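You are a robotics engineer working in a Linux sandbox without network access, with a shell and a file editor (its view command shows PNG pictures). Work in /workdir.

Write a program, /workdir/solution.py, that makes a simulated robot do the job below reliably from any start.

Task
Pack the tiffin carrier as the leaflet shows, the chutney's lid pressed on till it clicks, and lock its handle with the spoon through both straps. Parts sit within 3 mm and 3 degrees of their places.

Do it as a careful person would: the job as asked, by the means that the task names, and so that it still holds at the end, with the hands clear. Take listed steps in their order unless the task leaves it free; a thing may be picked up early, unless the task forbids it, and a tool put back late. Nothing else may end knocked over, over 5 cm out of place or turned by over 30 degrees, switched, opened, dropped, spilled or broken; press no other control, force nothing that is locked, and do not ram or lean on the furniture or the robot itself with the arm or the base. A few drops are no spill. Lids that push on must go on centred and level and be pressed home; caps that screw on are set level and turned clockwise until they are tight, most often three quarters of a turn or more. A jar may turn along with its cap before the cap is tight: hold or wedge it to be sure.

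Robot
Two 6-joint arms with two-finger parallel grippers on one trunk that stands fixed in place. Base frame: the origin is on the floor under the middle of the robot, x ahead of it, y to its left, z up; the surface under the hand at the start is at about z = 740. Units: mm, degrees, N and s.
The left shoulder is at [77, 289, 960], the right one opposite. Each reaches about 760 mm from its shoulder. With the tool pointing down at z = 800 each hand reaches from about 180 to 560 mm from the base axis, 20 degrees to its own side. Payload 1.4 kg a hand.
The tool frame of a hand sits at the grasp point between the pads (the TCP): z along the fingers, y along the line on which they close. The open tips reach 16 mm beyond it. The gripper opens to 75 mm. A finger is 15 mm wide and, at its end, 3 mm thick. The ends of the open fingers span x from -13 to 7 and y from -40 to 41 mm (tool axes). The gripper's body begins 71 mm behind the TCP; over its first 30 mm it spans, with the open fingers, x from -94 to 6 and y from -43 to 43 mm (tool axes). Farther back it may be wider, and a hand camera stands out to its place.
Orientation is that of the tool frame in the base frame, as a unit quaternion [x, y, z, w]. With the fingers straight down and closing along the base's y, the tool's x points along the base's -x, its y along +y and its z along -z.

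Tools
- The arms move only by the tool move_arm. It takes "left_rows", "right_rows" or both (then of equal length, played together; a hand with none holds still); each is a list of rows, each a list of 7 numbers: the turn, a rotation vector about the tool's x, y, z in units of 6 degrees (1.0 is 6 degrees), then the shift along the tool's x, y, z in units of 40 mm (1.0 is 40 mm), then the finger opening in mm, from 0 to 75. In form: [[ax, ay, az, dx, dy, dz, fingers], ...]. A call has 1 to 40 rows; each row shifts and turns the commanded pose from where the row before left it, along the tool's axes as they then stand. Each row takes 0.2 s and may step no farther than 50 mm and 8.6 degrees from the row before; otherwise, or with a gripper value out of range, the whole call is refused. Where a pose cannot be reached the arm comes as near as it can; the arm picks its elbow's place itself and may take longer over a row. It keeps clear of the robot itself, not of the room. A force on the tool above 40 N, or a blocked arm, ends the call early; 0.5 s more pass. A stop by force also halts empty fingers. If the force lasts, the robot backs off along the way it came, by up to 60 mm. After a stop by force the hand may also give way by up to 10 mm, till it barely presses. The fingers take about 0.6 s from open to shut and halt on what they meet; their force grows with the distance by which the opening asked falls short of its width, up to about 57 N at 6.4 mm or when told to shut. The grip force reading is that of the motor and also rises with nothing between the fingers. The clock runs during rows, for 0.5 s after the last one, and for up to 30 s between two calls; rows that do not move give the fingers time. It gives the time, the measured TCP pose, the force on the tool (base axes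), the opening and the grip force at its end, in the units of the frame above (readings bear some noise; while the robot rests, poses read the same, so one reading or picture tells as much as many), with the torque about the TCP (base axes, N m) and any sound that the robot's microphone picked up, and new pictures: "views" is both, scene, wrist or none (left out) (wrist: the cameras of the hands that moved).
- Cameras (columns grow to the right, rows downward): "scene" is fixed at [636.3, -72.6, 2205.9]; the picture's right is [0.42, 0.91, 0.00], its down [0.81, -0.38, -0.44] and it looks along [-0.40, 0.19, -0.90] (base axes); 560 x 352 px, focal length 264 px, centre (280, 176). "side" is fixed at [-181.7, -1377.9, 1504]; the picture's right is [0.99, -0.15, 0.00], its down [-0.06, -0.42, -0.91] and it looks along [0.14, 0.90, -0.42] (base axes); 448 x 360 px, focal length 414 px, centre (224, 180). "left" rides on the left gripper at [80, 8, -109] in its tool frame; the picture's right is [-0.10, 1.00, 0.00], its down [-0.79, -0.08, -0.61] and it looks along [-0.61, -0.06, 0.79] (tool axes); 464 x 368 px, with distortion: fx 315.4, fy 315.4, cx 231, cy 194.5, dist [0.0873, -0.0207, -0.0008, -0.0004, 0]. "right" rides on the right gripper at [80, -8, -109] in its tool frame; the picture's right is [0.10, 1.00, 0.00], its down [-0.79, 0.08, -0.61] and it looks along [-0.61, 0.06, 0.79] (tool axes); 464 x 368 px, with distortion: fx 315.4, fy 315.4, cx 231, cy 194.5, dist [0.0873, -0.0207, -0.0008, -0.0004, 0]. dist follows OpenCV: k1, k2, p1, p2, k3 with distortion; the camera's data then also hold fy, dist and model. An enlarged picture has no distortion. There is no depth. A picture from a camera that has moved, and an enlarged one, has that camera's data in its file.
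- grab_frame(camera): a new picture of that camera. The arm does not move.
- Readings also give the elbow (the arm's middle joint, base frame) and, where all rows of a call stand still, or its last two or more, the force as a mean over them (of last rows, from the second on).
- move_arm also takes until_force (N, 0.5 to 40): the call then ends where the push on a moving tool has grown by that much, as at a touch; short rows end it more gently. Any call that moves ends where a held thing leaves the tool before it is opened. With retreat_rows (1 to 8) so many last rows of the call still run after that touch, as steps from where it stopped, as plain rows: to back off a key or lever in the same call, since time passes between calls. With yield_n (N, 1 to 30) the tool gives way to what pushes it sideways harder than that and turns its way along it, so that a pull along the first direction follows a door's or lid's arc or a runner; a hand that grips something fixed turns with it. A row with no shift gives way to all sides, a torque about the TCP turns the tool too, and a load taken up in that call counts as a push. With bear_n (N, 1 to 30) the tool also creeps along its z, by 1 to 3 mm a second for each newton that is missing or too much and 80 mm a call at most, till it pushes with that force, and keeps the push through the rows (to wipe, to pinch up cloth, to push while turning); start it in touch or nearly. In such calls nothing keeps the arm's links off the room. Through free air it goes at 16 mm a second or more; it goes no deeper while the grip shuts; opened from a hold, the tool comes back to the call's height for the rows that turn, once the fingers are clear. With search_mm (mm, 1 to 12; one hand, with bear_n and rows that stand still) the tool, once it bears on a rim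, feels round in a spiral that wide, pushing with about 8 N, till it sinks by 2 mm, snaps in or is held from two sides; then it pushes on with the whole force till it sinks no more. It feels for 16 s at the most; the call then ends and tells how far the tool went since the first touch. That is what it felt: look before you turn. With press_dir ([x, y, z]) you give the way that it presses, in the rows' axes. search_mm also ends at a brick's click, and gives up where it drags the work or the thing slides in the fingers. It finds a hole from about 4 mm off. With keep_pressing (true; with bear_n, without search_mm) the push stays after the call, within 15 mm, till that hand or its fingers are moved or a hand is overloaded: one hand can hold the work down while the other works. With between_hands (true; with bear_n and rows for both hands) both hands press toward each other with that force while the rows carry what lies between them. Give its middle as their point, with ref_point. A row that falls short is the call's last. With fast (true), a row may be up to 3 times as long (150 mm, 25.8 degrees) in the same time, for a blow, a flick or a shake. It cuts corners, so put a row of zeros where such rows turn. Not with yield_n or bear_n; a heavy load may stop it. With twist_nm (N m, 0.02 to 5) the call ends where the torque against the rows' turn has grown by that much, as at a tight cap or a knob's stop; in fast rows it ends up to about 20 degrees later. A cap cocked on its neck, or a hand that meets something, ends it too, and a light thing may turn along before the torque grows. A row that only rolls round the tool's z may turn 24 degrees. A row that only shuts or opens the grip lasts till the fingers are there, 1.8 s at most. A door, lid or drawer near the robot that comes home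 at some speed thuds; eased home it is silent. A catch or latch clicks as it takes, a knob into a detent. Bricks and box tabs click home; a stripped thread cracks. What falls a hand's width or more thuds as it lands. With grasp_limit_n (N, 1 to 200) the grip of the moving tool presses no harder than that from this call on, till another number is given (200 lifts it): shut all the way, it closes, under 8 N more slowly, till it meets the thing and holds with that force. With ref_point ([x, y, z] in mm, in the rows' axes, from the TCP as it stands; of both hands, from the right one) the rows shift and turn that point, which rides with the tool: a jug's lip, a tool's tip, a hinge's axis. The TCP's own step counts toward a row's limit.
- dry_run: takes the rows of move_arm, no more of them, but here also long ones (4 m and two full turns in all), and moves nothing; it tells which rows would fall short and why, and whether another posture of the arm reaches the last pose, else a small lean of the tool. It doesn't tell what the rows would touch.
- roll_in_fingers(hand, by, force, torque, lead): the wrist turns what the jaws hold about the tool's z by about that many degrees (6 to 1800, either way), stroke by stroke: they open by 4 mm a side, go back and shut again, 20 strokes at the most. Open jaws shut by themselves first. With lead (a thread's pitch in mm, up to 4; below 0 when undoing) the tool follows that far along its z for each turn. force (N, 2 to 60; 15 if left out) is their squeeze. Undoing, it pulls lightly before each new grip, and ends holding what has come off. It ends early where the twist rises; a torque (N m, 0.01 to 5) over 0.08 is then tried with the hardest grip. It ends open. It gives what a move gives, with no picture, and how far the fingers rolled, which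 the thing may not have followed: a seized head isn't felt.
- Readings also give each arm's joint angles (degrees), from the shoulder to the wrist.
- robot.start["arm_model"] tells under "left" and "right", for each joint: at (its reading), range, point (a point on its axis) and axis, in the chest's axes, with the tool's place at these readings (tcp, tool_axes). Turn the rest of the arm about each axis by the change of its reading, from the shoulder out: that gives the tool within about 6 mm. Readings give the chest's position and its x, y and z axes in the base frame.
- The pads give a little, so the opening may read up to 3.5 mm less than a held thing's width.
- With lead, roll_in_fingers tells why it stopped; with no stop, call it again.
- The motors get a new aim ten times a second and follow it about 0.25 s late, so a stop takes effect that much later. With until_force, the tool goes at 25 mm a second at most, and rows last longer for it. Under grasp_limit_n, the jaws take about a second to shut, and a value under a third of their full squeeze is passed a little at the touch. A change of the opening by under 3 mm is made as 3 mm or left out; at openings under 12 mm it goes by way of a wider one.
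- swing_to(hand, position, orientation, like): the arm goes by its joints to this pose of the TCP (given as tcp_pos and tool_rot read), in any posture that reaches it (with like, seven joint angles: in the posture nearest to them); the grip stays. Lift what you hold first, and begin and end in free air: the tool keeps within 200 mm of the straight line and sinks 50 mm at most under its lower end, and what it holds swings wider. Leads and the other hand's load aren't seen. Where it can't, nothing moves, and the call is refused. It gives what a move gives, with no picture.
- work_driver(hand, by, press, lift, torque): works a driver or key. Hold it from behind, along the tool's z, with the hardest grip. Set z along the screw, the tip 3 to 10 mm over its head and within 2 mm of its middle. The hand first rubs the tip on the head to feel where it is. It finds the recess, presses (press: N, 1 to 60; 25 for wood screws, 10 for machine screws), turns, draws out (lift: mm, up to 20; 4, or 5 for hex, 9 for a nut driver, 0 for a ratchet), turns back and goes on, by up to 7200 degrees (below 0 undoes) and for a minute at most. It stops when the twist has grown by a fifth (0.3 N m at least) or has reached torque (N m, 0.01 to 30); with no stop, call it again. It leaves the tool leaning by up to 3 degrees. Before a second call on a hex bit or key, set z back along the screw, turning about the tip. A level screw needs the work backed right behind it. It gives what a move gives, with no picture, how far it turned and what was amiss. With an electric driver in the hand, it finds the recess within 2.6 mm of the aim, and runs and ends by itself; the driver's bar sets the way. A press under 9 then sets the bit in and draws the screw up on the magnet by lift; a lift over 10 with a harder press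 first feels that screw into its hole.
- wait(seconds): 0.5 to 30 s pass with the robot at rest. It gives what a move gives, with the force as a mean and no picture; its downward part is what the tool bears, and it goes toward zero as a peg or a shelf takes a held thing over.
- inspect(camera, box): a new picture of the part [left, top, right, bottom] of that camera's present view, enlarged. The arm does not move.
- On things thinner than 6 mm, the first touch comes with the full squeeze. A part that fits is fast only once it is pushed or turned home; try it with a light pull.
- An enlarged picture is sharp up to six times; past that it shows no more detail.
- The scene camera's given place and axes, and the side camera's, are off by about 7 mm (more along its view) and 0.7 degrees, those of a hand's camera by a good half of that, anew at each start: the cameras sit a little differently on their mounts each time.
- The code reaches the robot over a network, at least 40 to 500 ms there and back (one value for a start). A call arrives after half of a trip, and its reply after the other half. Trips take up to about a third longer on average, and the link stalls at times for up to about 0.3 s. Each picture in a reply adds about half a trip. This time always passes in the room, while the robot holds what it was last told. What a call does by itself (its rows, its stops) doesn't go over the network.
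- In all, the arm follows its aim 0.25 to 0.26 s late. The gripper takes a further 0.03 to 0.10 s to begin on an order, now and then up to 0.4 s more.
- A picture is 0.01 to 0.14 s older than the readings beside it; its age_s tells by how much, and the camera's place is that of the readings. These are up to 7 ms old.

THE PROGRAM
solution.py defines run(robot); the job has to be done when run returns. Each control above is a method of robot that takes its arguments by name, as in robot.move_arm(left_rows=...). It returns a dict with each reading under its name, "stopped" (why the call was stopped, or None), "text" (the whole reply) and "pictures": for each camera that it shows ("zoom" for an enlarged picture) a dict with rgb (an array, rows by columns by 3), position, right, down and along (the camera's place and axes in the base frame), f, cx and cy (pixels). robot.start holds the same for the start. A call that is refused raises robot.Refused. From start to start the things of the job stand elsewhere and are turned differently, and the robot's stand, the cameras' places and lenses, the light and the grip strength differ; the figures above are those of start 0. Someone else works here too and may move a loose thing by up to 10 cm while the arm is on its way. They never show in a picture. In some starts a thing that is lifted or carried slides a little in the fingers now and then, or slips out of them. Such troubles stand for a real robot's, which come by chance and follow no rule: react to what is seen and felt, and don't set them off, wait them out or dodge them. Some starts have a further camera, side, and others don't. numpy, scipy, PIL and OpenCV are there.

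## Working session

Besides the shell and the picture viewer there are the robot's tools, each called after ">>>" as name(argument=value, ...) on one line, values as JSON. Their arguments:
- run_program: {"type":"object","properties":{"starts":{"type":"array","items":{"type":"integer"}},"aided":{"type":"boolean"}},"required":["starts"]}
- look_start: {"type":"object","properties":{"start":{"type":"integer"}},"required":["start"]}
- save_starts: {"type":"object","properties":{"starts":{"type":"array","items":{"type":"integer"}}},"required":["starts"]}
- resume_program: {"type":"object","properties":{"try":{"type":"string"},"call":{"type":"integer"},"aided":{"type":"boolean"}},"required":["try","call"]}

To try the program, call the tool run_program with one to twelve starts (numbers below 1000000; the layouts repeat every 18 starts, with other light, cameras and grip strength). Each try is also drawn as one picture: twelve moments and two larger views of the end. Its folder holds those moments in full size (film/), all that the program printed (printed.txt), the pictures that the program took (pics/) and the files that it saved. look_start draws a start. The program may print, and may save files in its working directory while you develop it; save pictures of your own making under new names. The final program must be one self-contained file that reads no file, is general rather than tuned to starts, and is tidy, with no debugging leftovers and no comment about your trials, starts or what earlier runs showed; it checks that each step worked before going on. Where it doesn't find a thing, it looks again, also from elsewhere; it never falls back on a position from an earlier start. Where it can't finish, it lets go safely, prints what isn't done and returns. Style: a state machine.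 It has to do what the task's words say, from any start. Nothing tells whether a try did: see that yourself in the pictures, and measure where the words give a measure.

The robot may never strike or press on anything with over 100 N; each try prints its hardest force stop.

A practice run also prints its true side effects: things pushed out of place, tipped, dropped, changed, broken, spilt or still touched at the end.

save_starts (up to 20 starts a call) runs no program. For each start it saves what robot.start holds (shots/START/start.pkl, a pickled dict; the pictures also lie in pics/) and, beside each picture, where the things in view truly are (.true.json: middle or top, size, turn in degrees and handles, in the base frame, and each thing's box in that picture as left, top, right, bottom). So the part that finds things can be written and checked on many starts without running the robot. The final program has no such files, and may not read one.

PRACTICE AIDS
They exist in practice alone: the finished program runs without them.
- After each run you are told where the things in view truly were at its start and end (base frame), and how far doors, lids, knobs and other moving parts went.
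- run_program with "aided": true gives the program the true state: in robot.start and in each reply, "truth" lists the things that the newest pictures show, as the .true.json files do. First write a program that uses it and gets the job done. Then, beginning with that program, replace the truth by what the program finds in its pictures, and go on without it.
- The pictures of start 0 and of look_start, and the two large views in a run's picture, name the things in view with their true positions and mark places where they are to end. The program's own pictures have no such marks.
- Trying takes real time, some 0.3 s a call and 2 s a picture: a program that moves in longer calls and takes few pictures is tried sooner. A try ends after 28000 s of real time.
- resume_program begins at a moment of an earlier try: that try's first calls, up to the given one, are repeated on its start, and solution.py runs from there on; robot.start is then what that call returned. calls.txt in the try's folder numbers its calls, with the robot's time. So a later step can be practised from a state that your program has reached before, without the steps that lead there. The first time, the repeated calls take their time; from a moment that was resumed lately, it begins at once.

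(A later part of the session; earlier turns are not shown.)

```bash
cd /workdir; wc -l src/*; cat src/k_packer.py
```

```text
   123 src/a_geometry.py
   131 src/b_shapes.py
    82 src/bb_parts.py
   307 src/c_arm.py
    87 src/d_view.py
   109 src/e_fit.py
   137 src/f_calibrate.py
   165 src/g_find.py
   245 src/h_room.py
   199 src/i_plan.py
   119 src/j_hands.py
   425 src/k_packer.py
  2129 total
# ----------------------------------------------------------------------------------------------
# The job
# ----------------------------------------------------------------------------------------------

class Step(NamedTuple):
    """A part's place on the last part of some shape, with x along the spoon toward its bowl."""
    shape: Shape
    base: Shape
    offset: tuple


LEAFLET = [
    Step(TIN, FRAME, (0, 0, 3)),
    *(Step(PADDU, TIN, (x, y, 5)) for y in (-22.6, 22.6) for x in (-22.9, 22.9)),
    Step(TIN, TIN, (0, 0, 42)),
    *(Step(IDLI, TIN, (x, y, 5)) for x, y in ((-25.7, -14.8), (25.7, -14.8), (0, 29.7))),
    Step(TIN, TIN, (0, 0, 42)),
    Step(CUP, TIN, (0, 18, 5)),
    *(Step(LADDU, TIN, (x, -24, 5)) for x in (-24, 24)),
    Step(CAP, CUP, (0, 0, 19.5)),
    Step(LID, TIN, (0, 0, 42)),
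    Step(HANDLE, FRAME, (0, 0, 146)),
    Step(SPOON, FRAME, (0, 0, 150)),
]
CAP_STEP = [step.shape for step in LEAFLET].index(CAP)
KIT = {FRAME: 1, TIN: 3, LID: 1, HANDLE: 1, REST: 1, SPOON: 1, CUP: 1, CAP: 1, PADDU: 4, LADDU: 2, IDLI: 3}
MOST_SETBACKS = 8     # at one step
MOST_PLACINGS = 3     # of a part that lies only a little off its place
HOVER = 8.0           # height over its place at which a part is lined up
SPOON_TIP = np.array([-90.3, 0, 1.5])


class Packer:
    """The state machine. Each state is a method that returns the next one."""

    def __init__(self, robot):
        self.robot, self.arms = robot, [Arm(robot, side) for side in ("left", "right")]
        self.room = Room(self.arms)
        self.planner = Planner(self.room)
        self.packed, self.missing, self.survey_views = {}, [], []
        self.number, self.move, self.direct, self.goal, self.way = 0, None, True, None, None
        self.setbacks, self.placings, self.relays = Counter(), Counter(), Counter()
        self.clicked, self.unchecked = False, None

    # The carrier

    def base(self, number):
        earlier = [self.room.frame] + [self.packed[n] for n in sorted(self.packed) if n < number]
        return [thing for thing in earlier if thing.shape is LEAFLET[number].base][-1]

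    def place(self, number):
        """A part's place; halfway between where its base and the frame would have it."""
        frame, base = self.room.frame.pose, self.base(number)
        middle = base.pose[:3, 3] + (frame - base.pose)[:3, 3] * [0.5, 0.5, 0] * (base.shape is not CUP)
        return pose(frame[:3, :3], middle) @ shift(*LEAFLET[number].offset)

    def target(self):
        """Where the present part is let go. Fingers have no room beside food that is all the way down."""
        return shift(z=HOVER * LEAFLET[self.number].shape.soft) @ self.place(self.number)

    def miss(self, number, part):
        """How far a part is off its place. What matters most for one that nests is that it is all the way down."""
        weights = (0.75, 0.75, 1.4) if part.shape in (TIN, LID) else (1, 1, 0.6)
        return max(length((part.pose - self.place(number))[:3, 3] * weights), 1.4 * tilt_of(part.pose))

    def parts(self):
        return [self.room.frame, *self.packed.values()]

    def top(self):
        """The uppermost of frame, tins and lid."""
        return max((part for part in self.parts() if part.shape in (FRAME, TIN, LID)), key=lambda part: part.pose[2, 3])

    def shift_carrier(self, change):
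        for thing in [thing for thing in self.room.things if self.room.on_carrier(thing.pose)]:
            thing.pose = change @ thing.pose

    def carrier_shift(self, view, part):
        """How far from where it is thought to be a view shows a part of the carrier."""
        seen = Thing(part.shape, part.pose)
        try:
            refit(self.room, seen, [view], [2.5, 2.5, 1, 0, 0, 1.5 * (part.shape is FRAME)], original=part)
        except Lost:
            raise Lost(self.room.frame) from None
        return shift(*(seen.pose - part.pose)[:3, 3])

    def measure_carrier(self, views, trusted=True):
        """Brings the carrier and the views into agreement: the carrier follows the first view if that
        is trusted, and the views then follow the carrier."""
        small = LEAFLET[self.number].shape in CONTENTS
        for view in views:
            change = self.carrier_shift(view, self.top() if small or view.arm.held else self.room.frame)
            if trusted and view is views[0]:
                self.shift_carrier(change)
            else:
                view.pose, view.hand = inverse(change) @ view.pose, inverse(change) @ view.hand
        refit(self.room, self.room.frame, views, [0.7, 0.7, 0, 0, 0, 1.5])

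    def landmarks(self):
        """The points of the carrier that matter for the present step."""
        shape, top = LEAFLET[self.number].shape, self.top()
        rim = transform(top.pose, 60 * around(24) + top.shape.rings[-1][3] * EZ)
        straps = transform(self.room.frame.pose, grid([-63.5, 63.5], [-11, 11], np.linspace(150, FRAME.top, 6)))
        return np.vstack([rim, straps]) if shape not in CONTENTS else rim

    # States

    def run(self):
        state = self.survey
        while state:
            state = self.step(state)

    def step(self, state):
        try:
            return state()
        except (Setback, self.robot.Refused) as setback:
            print("Setback:", setback)
            self.setbacks[self.number] += 1
            if isinstance(setback, Lost):
                self.forget(setback.thing)
            return self.recover if self.setbacks[self.number] < 2 * MOST_SETBACKS else self.report

    def survey(self):
        """Calibrates the arms and finds everything on the table."""
        room, views = self.room, self.survey_views
        views += room.tour(with_leaflet=True)
        calibration = Calibration(self.arms, views)
        calibration.solve()
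        for arm in self.arms:
            arm.table_colour = table_colour([view for view in views if view.arm is arm])
        things = []
        for shape, count in KIT.items():
            things += find(shape, views, things, count, near=things[0].pose[:3, 3] if things and shape is not TIN else None)
            if not things:
                raise Setback("the frame is not to be seen")
        level = levelling(things)
        for arm in self.arms:
            arm.levelling = level
        room.things = [Thing(t.shape, upright(transform(level, t.pose[:3, 3]), heading_of(t.pose[:3, 0]))) for t in things]
        room.frame, room.floor, room.bare = room.things[0], TABLE_Z, bare_spots(views, room.things)
        edge = max(thing.skin[:, 1].max() for thing in room.things)
        room.fixtures[1:] = [find_leaflet(calibration.points, room.rng), Thing(NEIGHBOURS, shift(0, edge, TABLE_Z))]
        self.missing = [(shape, None) for shape, count in KIT.items() if shape is not REST
                        for _ in range(count - sum(thing.shape is shape for thing in things))]
        return self.orient

    def orient(self):
        """Settles from which of its two like sides the carrier is to take the spoon."""
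        def ease_of(at):
            place, spoon = at @ shift(*LEAFLET[-1].offset), Thing(SPOON, at)
            back = self.room.way_off(SPOON, place)
            return max(self.planner.placings(arm, [spoon], place, back)[0].max() for arm in self.arms) - 1.5 * at[1, 0]

        self.room.frame.pose = max(turned(FRAME, self.room.frame.pose, 180), key=ease_of)
        return self.choose

    def choose(self):
        """Plans the move for the first step that is not done; of like food, the nearest place comes first."""
        room, waiting = self.room, [n for n in range(len(LEAFLET)) if n not in self.packed]
        if self.missing or self.unchecked:
            return self.search if self.missing else self.check
        room.park()
        if CAP_STEP in self.packed and not self.clicked:
            return self.press
        if not waiting:
            return self.report
        shape = LEAFLET[waiting[0]].shape
        alike = itertools.takewhile(lambda n: LEAFLET[n].shape is shape, waiting)
        self.number = min(alike, key=lambda n: self.place(n)[0, 3])
        place, loose = self.target(), [thing for thing in room.things if thing.shape is shape and thing not in self.parts()]
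        nearest = min(loose, key=lambda thing: length((thing.pose - place)[:3, 3]))
        again = room.on_carrier(nearest.pose)
        self.move, self.direct = self.planner.plan([nearest] if again else loose, place, not again and self.relays[self.number] < 2)
        if not self.move and self.miss(self.number, nearest) < 8:
            self.packed[self.number] = nearest
            return self.choose
        if not self.move:
            raise Lost(nearest)
        self.way = self.move.to_place
        self.goal = place if self.direct else self.way[-1] @ inverse(self.move.grasp)
        return self.fetch

    def fetch(self):
        take(self.room, self.move)
        return self.sight if self.direct else self.bring

    def sight(self):
        """Measures the carrier with the hand that is about to put something on it."""
        room, arm, points = self.room, self.move.arm, self.landmarks()
        room.park()
        if arm.held.shape is SPOON:
            view, = room.views_of(points, 1)
            room.park()
        else:
            room.travel(arm, room.sighting(arm, self.target() @ inverse(self.goal) @ self.way[0], points))
            view = arm.look_at(points)
        self.measure_carrier([view])
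        if arm.held.shape is CAP:
            refit(room, self.base(self.number), [view], [1.5, 1.5, 0.3, 0, 0, 0])
        change, self.goal = self.target() @ inverse(self.goal), self.target()
        moved = length(twist_between(self.way[-1], change @ self.way[-1])) > 6
        self.way = self.planner.onward(arm, self.goal) if moved else [change @ tool for tool in self.way]
        return self.bring if self.way else self.put_aside

    def put_aside(self):
        """Finds a bare spot for the held thing."""
        arm, self.direct = self.move.arm, False
        for self.goal in self.planner.relay_spots(self.room.loads(), arm):
            self.way = self.planner.onward(arm, self.goal)
            if self.way:
                return self.bring
        raise Setback("there is no spot for the %s" % arm.held.shape.name)

    def bring(self):
        """Brings the held thing to where its straight way into its place begins."""
        room, arm = self.room, self.move.arm
        enter(room, arm, self.way[:-1])
        look_in_hand(room, arm, scales=(0.3, 1, 3))
        if length(twist_between(self.way[-1], hand_for(arm, self.goal, self.way[-1]))) > 6:
            leave(arm)
            self.way = self.planner.onward(arm, self.goal)
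            raise Setback("the %s has slid in the fingers" % arm.held.shape.name)
        return self.thread if self.direct and arm.held.shape is SPOON else self.lower

    def watch(self, points):
        """Measures with the other hand's camera how the held thing lies to the carrier."""
        arm = self.move.arm
        views = self.room.views_of(points, 2)
        self.room.park()
        self.measure_carrier(views, trusted=False)
        refit(self.room, *self.room.loads(), views, [1.5, 1.5, 1.5, 1.5, 1.5, 1.5], arm.pose)
        arm.grasp = inverse(arm.pose) @ arm.held.pose

    def lower(self):
        """Lowers the held thing to its place, lining it up just above."""
        room, arm = self.room, self.move.arm
        shape, point, rise = arm.held.shape, arm.grasp[:3, 3], (self.way[-2] - self.way[-1])[2, 3]
        hover = shift(z=0 if shape.soft and self.direct else HOVER + 6 * (shape is CAP))

        def aim():
            if self.direct and shape in CONTENTS:
                self.measure_carrier([arm.look_at(self.landmarks())])
            return hand_for(arm, self.target() if self.direct else self.goal, self.way[-1])

        goal = hand_for(arm, self.goal, self.way[-1])
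        arm.way_back[-1] = shift(z=rise) @ goal
        if self.direct and (self.placings[self.number] or grazing((goal @ arm.mount)[:3, 3], goal[:3, 3])):
            aim()
            self.watch(np.vstack([self.landmarks(), thinned(room.loads()[0].skin, 24)]))
            goal = hand_for(arm, self.target(), self.way[-1])
        self.placings[self.number] += self.direct
        arm.creep(shift(z=rise - 7) @ goal, 20, 0.8, point)
        with arm.yielding():
            if not ease(arm, hover @ goal, 20, point):
                raise Setback("the %s is held up" % shape.name)
        goal = aim()
        with arm.yielding():
            arm.settle(hover @ goal, 0.6, point, tries=8)
            if not (shape.soft and self.direct):
                ease(arm, shift(z=0 if shape.soft else -1.5) @ goal, 20, point, within=1, tries=1)
        return self.release

    def release(self):
        """Opens the fingers and draws them straight up, away from what they held."""
        arm, (thing,) = self.move.arm, self.room.loads()
        level = (self.place(self.number) if self.direct else self.goal)[2, 3]
        thing.pose = upright([*transform(thing.pose, thing.shape.middle * EZ)[:2], level], heading_of(thing.pose[:3, 0]))
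        self.room.things.append(thing)
        arm.held, self.unchecked = None, thing if self.direct else None
        self.relays[self.number] += not self.direct
        rise = 40 if thing.shape is SPOON else (arm.way_back[-1] - arm.pose)[2, 3]
        arm.way_back[0 if thing.shape is SPOON else -1:] = [shift(z=rise) @ arm.pose]
        arm.fingers(GRIPS[thing.shape].release)
        leave(arm)
        arm.fingers(75)
        return self.choose

    def thread(self):
        """Pushes the spoon through the straps' holes, lining its tip up before each of them."""
        arm = self.move.arm

        def hand(tip_x, z=2.5):
            return self.target() @ shift(tip_x - SPOON_TIP[0], 0, z) @ inverse(arm.grasp)

        def line_up(tip_x):
            for _ in range(4):
                self.watch(transform(self.target(), grid(tip_x + np.arange(-25, 50, 10), [-12, 12], [2, 16])))
                tip, goal = transform(arm.grasp, SPOON_TIP), hand(tip_x)
                off = (transform(arm.pose, tip) - transform(goal, tip)) @ self.target()[:3, 1:3]
                with arm.yielding():
                    arm.creep(goal, 20, 0.7, tip)
                if length(off) < 1.8:
                    return tip
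            raise Setback("the spoon's tip does not stay in line")

        self.placings[self.number] += 1
        for strap, before, after in ((63.5, 84, -50), (-63.5, -50, SPOON_TIP[0])):
            tip = line_up(before)
            arm.way_back[-1] = hand(90)
            with arm.yielding():
                if not (ease(arm, hand(strap - 10), 9, tip, 1.0, 4) and ease(arm, hand(after), 16, tip, 1.2, 3)):
                    raise Setback("the spoon is held up")
        with arm.yielding():
            arm.settle(hand(SPOON_TIP[0], 0.8), 0.7, tries=6)
        return self.release

    def press(self):
        """Presses on the middle of the chutney's lid, harder and harder, until it clicks."""
        room, cap = self.room, self.packed[CAP_STEP]
        arm, way = self.planner.pressing(cap)
        planned = cap.pose
        arm.fingers(0, 10)
        enter(room, arm, way[:-1])
        refit(room, cap, [arm.look_at(cap.skin)], [1.5, 1.5, 1, 0, 0, 0])
        touch = cap.pose @ inverse(planned) @ way[-1]
        point = transform(inverse(touch) @ cap.pose, CAP.top * EZ)
        arm.creep(shift(z=6) @ touch, 30, 0.9, point)
        with arm.yielding():
            arm.glide(touch, step=3)
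        rest, self.unchecked = arm.q, self.packed.pop(CAP_STEP)
        for force in range(4, 38, 3):
            arm.bear(rest, point, -force * EZ)
            self.clicked = any(sound in arm.reply["text"] for sound in ("click", "snap"))
            if self.clicked:
                break
        arm.bear(rest, point, 0 * EZ)
        leave(arm)
        arm.fingers(75)
        if not self.clicked:
            raise Setback("the chutney's lid has not clicked")
        return self.check

    def check(self):
        """Looks where the thing has come to lie, and whether those beside it still are in their places."""
        room, thing = self.room, self.unchecked
        parts = {n: t for n, t in self.packed.items() if thing.shape in CONTENTS and t.pose[2, 3] > self.top().pose[2, 3]}
        parts[self.number] = thing
        tops = [thinned(t.skin[t.shape.skin[:, 2] > 0.7 * t.shape.top], 12) for t in parts.values()]
        views = room.views_of(np.vstack([self.landmarks(), *tops]), 2)
        self.measure_carrier(views)
        for part in reversed(parts.values()):
            tilt = 0 if part.shape.soft else 1.5
            seen = refit(room, part, views, [2, 2, 1.5, tilt, tilt, 0 if part.shape in ROUND else 1.5])
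            if part is thing and not seen:
                raise Setback("the %s is hidden" % thing.shape.name)
        self.packed[self.number], self.unchecked = thing, None
        for number, part in parts.items():
            allowed = 2.4 if self.placings[number] < MOST_PLACINGS else 6
            if self.miss(number, part) > allowed and not (part.shape is CUP and thing.shape is CAP or part.shape is CAP and self.clicked):
                del self.packed[number]
        return self.choose

    def forget(self, thing):
        """Notes that a thing has to be looked for."""
        if thing in self.room.things:
            self.missing.append((thing.shape, thing.pose[:3, 3]))
            if thing is not self.room.frame:
                self.room.things.remove(thing)
                self.packed = {number: part for number, part in self.packed.items() if part is not thing}
                self.unchecked = None if thing is self.unchecked else self.unchecked

    def recover(self):
        """Backs the hands out, sees what they still hold, and takes the job up again."""
        for arm in self.arms:
            if arm.held:
                arm.fingers(arm.opening, GRIPS[arm.held.shape].force)
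                if not GRIPS[arm.held.shape].holds(arm.width):
                    self.missing.append((arm.held.shape, transform(arm.pose, arm.grasp[:3, 3])))
                    arm.held = None
            leave(arm)
            if not arm.held and arm.opening < 75:
                arm.fingers(75)
        give_up = self.setbacks[self.number] >= MOST_SETBACKS
        if self.room.loads():
            if give_up or not (self.direct and self.way) or self.setbacks[self.number] % 3 == 0:
                return self.put_aside
            return self.search if self.missing else self.sight
        return self.report if give_up else self.choose if self.room.frame else self.survey

    def look_around(self, spot, radius, margin):
        """Views of the surroundings of a spot, from well above whatever may stand there, and their area."""
        room = self.room
        room.floor = 2 * spot[2] - TABLE_Z + 5
        try:
            return room.views_of(spot + radius * around(16), 3), spot[:2] + np.array([[-1], [1]]) * (radius + margin + 40)
        finally:
            room.floor = TABLE_Z

    def search(self):
        """Looks for a thing around where it last was, then all over the table, then at what resembles it."""
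        room, (shape, last), levels = self.room, self.missing[-1], [self.place(self.number)[2, 3]]
        if shape is FRAME:
            return self.search_carrier

        def near(spot):
            views, area = self.look_around(np.r_[spot[:2], TABLE_Z + shape.top / 2], 110, shape.radius)
            return find(shape, views, room.things, 1, area, levels=levels)

        found = last is not None and near(last)
        if not found:
            for _, guess in likely_poses(shape, room.tour(with_leaflet=False), room.things, WHOLE_TABLE, levels)[:4]:
                found = found or near(transform(guess, shape.middle))
        if not found:
            raise Setback("the %s is not to be seen" % shape.name)
        room.things += found
        self.missing.pop()
        return self.sight if room.loads() else self.choose

    def search_carrier(self):
        room, top, old = self.room, self.top(), self.room.frame.pose
        views, area = self.look_around(room.frame.middle, 130, FRAME.radius)
        others = [thing for thing in room.things if not room.on_carrier(thing.pose)]
        new = find_carrier((top.pose - old)[2, 3] + top.shape.rings[-1][3], views, others, area)
        if new is None:
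            raise Setback("the carrier is not to be seen")
        self.shift_carrier(max(turned(FRAME, new, 180), key=lambda at: at[:3, 0] @ old[:3, 0]) @ inverse(old))
        self.missing.pop()
        return self.sight if room.loads() else self.choose

    def report(self):
        undone = [step.shape.name for number, step in enumerate(LEAFLET) if number not in self.packed]
        print("Not done: " + ", ".join(undone) if undone else "The carrier is packed and locked.")


def run(robot):
    Packer(robot).run()
```

```bash
cd /workdir; cat src/j_hands.py src/i_plan.py
```

```text
# ----------------------------------------------------------------------------------------------
# Taking things up and putting them down, by the sight of the hand that does it
# ----------------------------------------------------------------------------------------------

class Lost(Setback):
    """A thing is not where it was."""

    def __init__(self, thing):
        super().__init__("the %s is not where it was" % thing.shape.name)
        self.thing = thing


def grazing(eye, point):
    """Whether an eye is too low over a point to tell how far away it is."""
    return unit(eye - point)[2] < 0.56


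def refit(room, thing, views, spread, axes=None, original=None, scales=(1, 3)):
    """Measures a thing's pose anew, close to where it is thought to be. False if it is hidden."""
    others, fits = [other for other in room.things + room.loads() if other not in (thing, original)], []
    for scale in scales:
        fits.append(Fit(thing.shape, thing.pose, views, scale * np.array(spread), others, axes))
        if fits[0].seen < 0.11:
            return False
        if fits[-1].support > 0.85:
            break
    fit = fits[np.argmax([fit.support * (fit.seen >= 0.11) - 0.05 * i for i, fit in enumerate(fits)])]
    if fit.support < 0.72:
        raise Lost(thing)
    eye = views[0].pose[:3, 3]
    unsure = unit(eye - thing.middle) * (len(views) == 1 and not spread[3] and grazing(eye, thing.middle))
    thing.pose = shift(*unsure * (unsure @ (thing.pose - fit.pose)[:3, 3])) @ fit.pose
    return True


def enter(room, arm, way):
    """Brings the hand through free air to the first of some poses and then along the others."""
    room.travel(arm, arm.joints_for(way[0]))
    arm.way_back = way[:1]
    for tool in way[1:]:
        arm.glide(tool)
        arm.way_back.append(tool)


def leave(arm):
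    """Takes the hand back into free air by the way it came."""
    if arm.way_back:
        with arm.yielding():
            ease(arm, arm.way_back[-1], 30, within=2.5, tries=1)
    while arm.way_back:
        arm.glide(arm.way_back.pop(), step=10)


def take(room, move):
    arm, thing, grip = move.arm, move.thing, GRIPS[move.thing.shape]
    *way, tool = move.to_thing
    arm.fingers(move.opening)
    enter(room, arm, way)
    planned, back = thing.pose, unit((way[-1] - tool)[:3, 3])
    spread = [2.5, 2.5, 0.7, 0, 0, 0 if thing.shape in ROUND else 1.5]
    for distance in (30, 0):
        refit(room, thing, [arm.look_at(thing.skin)], spread)
        goal = thing.pose @ inverse(planned) @ tool
        if length((goal - tool)[:3, 3]) > 7:
            raise Setback("the %s has moved" % thing.shape.name)
        arm.way_back[-1] = thing.pose @ inverse(planned) @ way[-1]
        if distance:
            arm.creep(shift(*distance * back) @ goal, 40, 1.1)
    with arm.yielding():
        if not ease(arm, goal, 16, within=1.1, tries=4):
            raise Lost(thing)
    arm.fingers(grip.width - 9, grip.force)
    if not grip.holds(arm.width):
        arm.fingers(move.opening)
        raise Lost(thing)
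    arm.held, arm.grasp = thing, inverse(move.grasp)
    room.things.remove(thing)
    if not room.on_carrier(thing.pose):
        arm.glide(shift(z=15) @ arm.pose, step=5)
    leave(arm)
    look_in_hand(room, arm)


def look_in_hand(room, arm, scales=(1, 3)):
    """Measures how the held thing lies between the pads, along which it may slide and turn."""
    shape = arm.held.shape
    squeezed = [[middle, (radii[0], arm.width / 2 + 0.4, radii[2])] for middle, radii in shape.balls]
    thing = Thing(Shape(shape.name, balls=squeezed, soft=True) if shape.soft else shape, arm.pose @ arm.grasp)
    view = arm.look_at(thing.skin)
    refit(room, thing, [view], GRIPS[shape].slack, view.hand, arm.held, scales)
    arm.grasp = inverse(view.hand) @ thing.pose


def hand_for(arm, place, planned):
    """The hand's pose that puts the held thing at a place, turned as planned as far as it may be."""
    shape, as_planned = arm.held.shape, planned @ arm.grasp
    if shape.soft:
        return shift(*transform(place, shape.middle) - transform(as_planned, shape.middle)) @ planned
    alike = turned_like(place, as_planned)
    if shape not in ROUND:
        alike = place @ upright(np.zeros(3), 180.0 * (place[:3, 0] @ as_planned[:3, 0] < 0))
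    return alike @ inverse(arm.grasp)


def ease(arm, goal, stride, point=(0, 0, 0), within=1.2, tries=2):
    """Moves straight to a pose, stride by stride. False if something bars the way."""
    start = arm.pose
    travel = (goal - start)[:3, 3]
    way = unit(travel)
    for share in np.linspace(1, 0, int(length(travel) / stride) + 2)[1:]:
        stop = shift(*-share * travel) @ goal
        arm.glide(stop, step=5)
        arm.settle(stop, within, point, tries=tries)
        short = (transform(stop, point) - transform(arm.pose, point)) @ way
        if short > 3.5:
            break
    return short <= 3.5


# ----------------------------------------------------------------------------------------------
# Planning how a thing is taken up and put down
# ----------------------------------------------------------------------------------------------

class Grip:
    """The ways in which a shape can be held: the hand's poses on it, each with a cost.

    The point of the thing lies between the pads at a spot: x and z in the hand's axes. The openings
    are the thing's width and those on the way in and out. slack is how far the thing may lie off
    its pose in the hand's axes. The fingers stay above the floor."""

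    def __init__(self, point, spot, openings, force, slack, headings=(0,), rolls=(0,), roll_cost=1.0, floor=0.5):
        self.width, self.approach, self.release = openings
        self.force, self.slack = force, slack
        angles = grid(headings, np.arange(-25, 46, 5), rolls)
        grasps = pose(hand_rotation(*angles.T), point) @ shift(-spot[0], 0, -spot[1])
        costs = ((angles[:, 1] - 10) / 45) ** 2 + roll_cost * (angles[:, 2] / 20) ** 2
        free = transform(grasps, finger_corners(self.approach).reshape(-1, 3))[..., 2].min(1) > floor
        self.grasps, self.costs = grasps[free], costs[free]

    def holds(self, width):
        return max(1, self.width - 8.3) < width < self.width + 2.5


BY_WALL, ACROSS, AS_BALL = (1.2, 0.3, 1.2, 0.5, 1, 0), (1, 0.4, 1, 0.5, 1.5, 0), (1.2, 0.5, 1.2, 0, 0, 0)
GRIPS = {
    TIN: Grip((0, 58.6, 39), (-3.6, 7), (2.8, 24, 13), 200, BY_WALL, headings=(0, 180)),
    LID: Grip((0, 58.6, 13.5), (-1.6, 12), (2.8, 24, 13), 200, BY_WALL, headings=(0, 180)),
    PADDU: Grip((0, 0, 13), (-1.5, 11), (40, 51, 42), 2, AS_BALL, rolls=np.arange(-15, 16, 5)),
    IDLI: Grip((0, 0, 10), (-1.5, 11), (46, 56, 48), 2, AS_BALL, rolls=np.arange(-8, 9, 4), roll_cost=6),
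    LADDU: Grip((0, 0, 15), (-2, 10), (34, 46, 36.5), 2, AS_BALL, rolls=np.arange(-15, 16, 5)),
    CUP: Grip((0, 0, 20), (-3.2, 8), (44, 58, 51), 15, ACROSS),
    CAP: Grip((0, 0, 8), (-1.4, 12.5), (48, 62, 55), 12, ACROSS),
    HANDLE: Grip((0, 0, 38), (-4, 6), (18, 40, 32), 200, (1, 0.3, 1, 1.5, 1, 0.4), rolls=np.arange(-60, 61, 10), roll_cost=0.15),
    SPOON: Grip((100.5, 0, 2), (-2, 11), (28, 44, 38), 200, (1, 0.3, 1, 2, 2, 2), headings=(0, 180),
                rolls=np.arange(-20, 21, 5), floor=-12),
}
NO_WAY = -99.0
MOST_BRUSH = 1.8   # how far a finger may push a loose thing aside, where there is no better way


class Move(NamedTuple):
    """A thing's way to a place. The hand's poses lead from free air to the thing and to the place."""
    arm: Arm
    thing: Thing
    opening: float
    grasp: np.ndarray
    to_thing: list
    to_place: list
    merit: float


def turned(shape, at, step):
    """The poses in which a shape would look the same."""
    yaws = np.arange(0, 360, step if shape in ROUND else 360 if shape is SPOON else 180)
    return at @ upright(np.zeros(3), yaws)


class Planner:
    """Chooses arm, grasp and heading so that the hand is within reach and clear at both ends."""

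    def __init__(self, room):
        self.room = room

    def merits(self, arm, tools, opening, back, without):
        """How good poses of the hand are, from 0 downward."""
        flat, merits = tools.reshape(-1, 4, 4), np.full(tools.shape[:-2], NO_WAY)
        q = arm.joints_for(np.array([flat, shift(*back) @ flat]), rounds=2)
        margins = arm.chain.margin(q).min(0)
        index = np.flatnonzero(margins > 0.5)
        if len(index):
            bulk = hand_points(opening)
            lowest = transform(flat[index], bulk[bulk[:, 2] < -30])[..., 2].min(1) - TABLE_Z
            gaps = np.min([self.room.clearance(flat[index], opening, without), lowest - 10,
                           self.room.elbow_room(arm, q[0, index], opening) - 15], axis=0)
            merits.flat[index] = np.where(gaps > -MOST_BRUSH, -12 * np.exp(-gaps / 2.5) - 3 * np.exp(-margins[index] / 2), NO_WAY)
        return merits

    def way_out(self, arm, tool, opening, first, without, held=None):
        """Poses that lead from free air to a pose of the hand, ending with a first step backward."""
        raised = shift(*first) @ tool
        needed = min(4.5, self.room.clearance(tool[None], opening, without)[0] - 0.7)
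        if self.room.clearance(pose(at=np.outer(np.linspace(0, 1, 13), first)) @ tool, opening, without).min() < needed:
            return None
        homeward = unit((arm.chain.points[0] - tool[:3, 3]) * [1, 1, 0])
        for way in (EZ, -tool[:3, 2], unit(EZ + 0.5 * homeward), unit(EZ + tool[:3, 0]), unit(EZ + 2 * homeward)):
            tools = pose(at=np.outer(np.arange(0, 180, 6), way)) @ raised
            gaps = self.room.clearance(tools, opening, without, held, 20)
            q = arm.joints_for(tools)
            passable = (gaps > needed) & (arm.chain.margin(q) > 0) & (self.room.elbow_room(arm, q, opening, held) > 12)
            free = np.flatnonzero(np.logical_and.accumulate(passable) & (gaps > 16))
            if len(free):
                return [tools[free[0]]] * bool(free[0]) + [raised, tool]
        return None

    def way_to(self, arm, tools, costs, opening, back, without=None):
        """The merit of the best of some poses of the hand, and the way there, if any."""
        merits = self.merits(arm, tools, opening, back, without) - costs
        held = arm.held and Thing(arm.held.shape, arm.grasp)
        for i in np.argsort(-merits, axis=None)[:30]:
            way = merits.flat[i] > NO_WAY and self.way_out(arm, tools.reshape(-1, 4, 4)[i], opening, back, without, held)
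            if way:
                return merits.flat[i], way
        return NO_WAY, None

    def onward(self, arm, place):
        """A way to a place for the thing in a hand, held as it is."""
        shape = arm.held.shape
        tools = turned(shape, place, 5) @ inverse(arm.grasp)
        return self.way_to(arm, tools, 0, GRIPS[shape].release, self.room.way_off(shape, place))[1]

    def pressing(self, thing):
        """An arm and a way that bring a corner of the shut fingertips onto the middle of a thing's top."""
        angles = grid(np.arange(0, 360, 10), np.arange(-20, 31, 5))
        corners = np.outer(np.sign(angles[:, 1]), 5 * EX) + FINGER[0, 0] * EZ
        tools = pose(hand_rotation(*angles.T), transform(thing.pose, thing.shape.top * EZ)) @ pose(at=-corners)
        options = [(*self.way_to(arm, tools, (angles[:, 1] / 20) ** 2, 0, 30 * EZ, thing), arm) for arm in self.room.arms]
        _, way, arm = max(options, key=lambda option: option[0])
        if not way:
            raise Setback("no hand can press on the %s" % thing.shape.name)
        return arm, way

    def placings(self, arm, things, place, back):
        """Merits and poses of the hand with one of the things at a place, by grasp and heading."""
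        grip, gone = GRIPS[things[0].shape], things[0] if len(things) == 1 else None
        tools = turned(things[0].shape, place, 5) @ grip.grasps[:, None]
        return self.merits(arm, tools, grip.release, back, gone) - grip.costs[:, None], tools

    def takings(self, arm, thing, at, wanted, opening):
        """Merits and poses of the hand on a thing that stands somewhere, for the wanted grasps."""
        tools = turned(thing.shape, at, 10) @ GRIPS[thing.shape].grasps[:, None]
        merits = np.full(tools.shape[:2], NO_WAY)
        merits[wanted] = self.merits(arm, tools[wanted], opening, 60 * EZ, thing)
        return merits, tools

    def move(self, arm, thing, placings, back, snug):
        """The best way for an arm to bring a thing to its place, if any. Snug fingers open no wider than they must."""
        grip, (placing, at_place) = GRIPS[thing.shape], placings
        opening = grip.release if snug else grip.approach
        taking, at_thing = self.takings(arm, thing, thing.pose, placing.max(1) > NO_WAY, opening + 4 * (not snug))
        for _ in range(40):
            totals = taking.max(1) + placing.max(1)
            i = totals.argmax()
            if totals[i] <= NO_WAY:
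                break
            j, k = taking[i].argmax(), placing[i].argmax()
            backward = self.room.way_off(thing.shape, thing.pose) if snug else 65 * unit(EZ - 2 * at_thing[i, j, :3, 2])
            held = Thing(thing.shape, inverse(grip.grasps[i]))
            to_thing = self.way_out(arm, at_thing[i, j], opening, backward, thing, held if snug else None)
            to_place = self.way_out(arm, at_place[i, k], grip.release, back, thing, held)
            if to_thing and to_place:
                return Move(arm, thing, opening, grip.grasps[i], to_thing, to_place, totals[i] - 3 * snug)
            (placing if to_thing else taking)[i, k if to_thing else j] = NO_WAY
        return None

    def best_move(self, things, placings, back):
        moves, roomy = [], max(merits.max() for merits, _ in placings.values()) - 5
        for snug in (True,) if self.room.on_carrier(things[0].pose) else (False, True):
            moves += filter(None, [self.move(arm, thing, options, back, snug) for arm, options in placings.items() for thing in things])
            if any(move.merit > roomy for move in moves):
                break
        return max(moves, key=lambda move: move.merit, default=None)

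    def plan(self, things, place, may_relay):
        """A move of one of the things to the place or, where that is much better, to a bare spot
        from which a hand can take it there. Also tells which of the two it is."""
        back = self.room.way_off(things[0].shape, place)
        placings = {arm: self.placings(arm, things, place, back) for arm in self.room.arms}
        direct = self.best_move(things, placings, back)
        best, to_beat = direct, direct.merit + 2 if direct else NO_WAY
        if not may_relay or max(merits.max() for merits, _ in placings.values()) <= to_beat:
            return direct, True
        second = max(placings, key=lambda arm: placings[arm][0].max())
        onward = placings[second][0].max(1)
        for spot in self.relay_spots(things, second):
            taking = self.takings(second, things[0], spot, onward > onward.max() - 2, GRIPS[things[0].shape].approach + 4)[0]
            rest = (taking.max(1) + onward).max()
            if rest > to_beat:
                move = self.best_move(things, {arm: self.placings(arm, things, spot, LIFT) for arm in placings}, LIFT)
                if move and move.merit + rest > to_beat:
                    best, to_beat = move, move.merit + rest + 1
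        return best, best is direct

    def relay_spots(self, things, second):
        """Bare spots that lie well for the arm nearest to the things and for a second arm."""
        shape, (spots, flat) = things[0].shape, self.room.bare
        first = min(self.room.arms, key=lambda arm: min(length(t.middle - arm.chain.points[0]) for t in things))
        room = np.minimum(flat + 12, gap_to(self.room.things, spots + 8 * EZ, 200)) - shape.radius
        reaches = [length((spots - arm.chain.points[0])[:, :2]) for arm in (first, second)]
        costs = np.abs(reaches[0] - 400) ** 2 + 1.5 * np.abs(reaches[1] - 360) ** 2 - 200 * np.minimum(room, 60)
        costs[(room < 18) | (edge_risk(spots) > 2)] = np.inf
        for _ in range(10):
            if np.isfinite(costs.min()):
                spot = spots[costs.argmin()]
                costs[length(spots - spot) < 55] = np.inf
                for yaw in [0] if shape in ROUND else range(0, 360 if shape is SPOON else 180, 45):
                    yield upright(spot, yaw)
```

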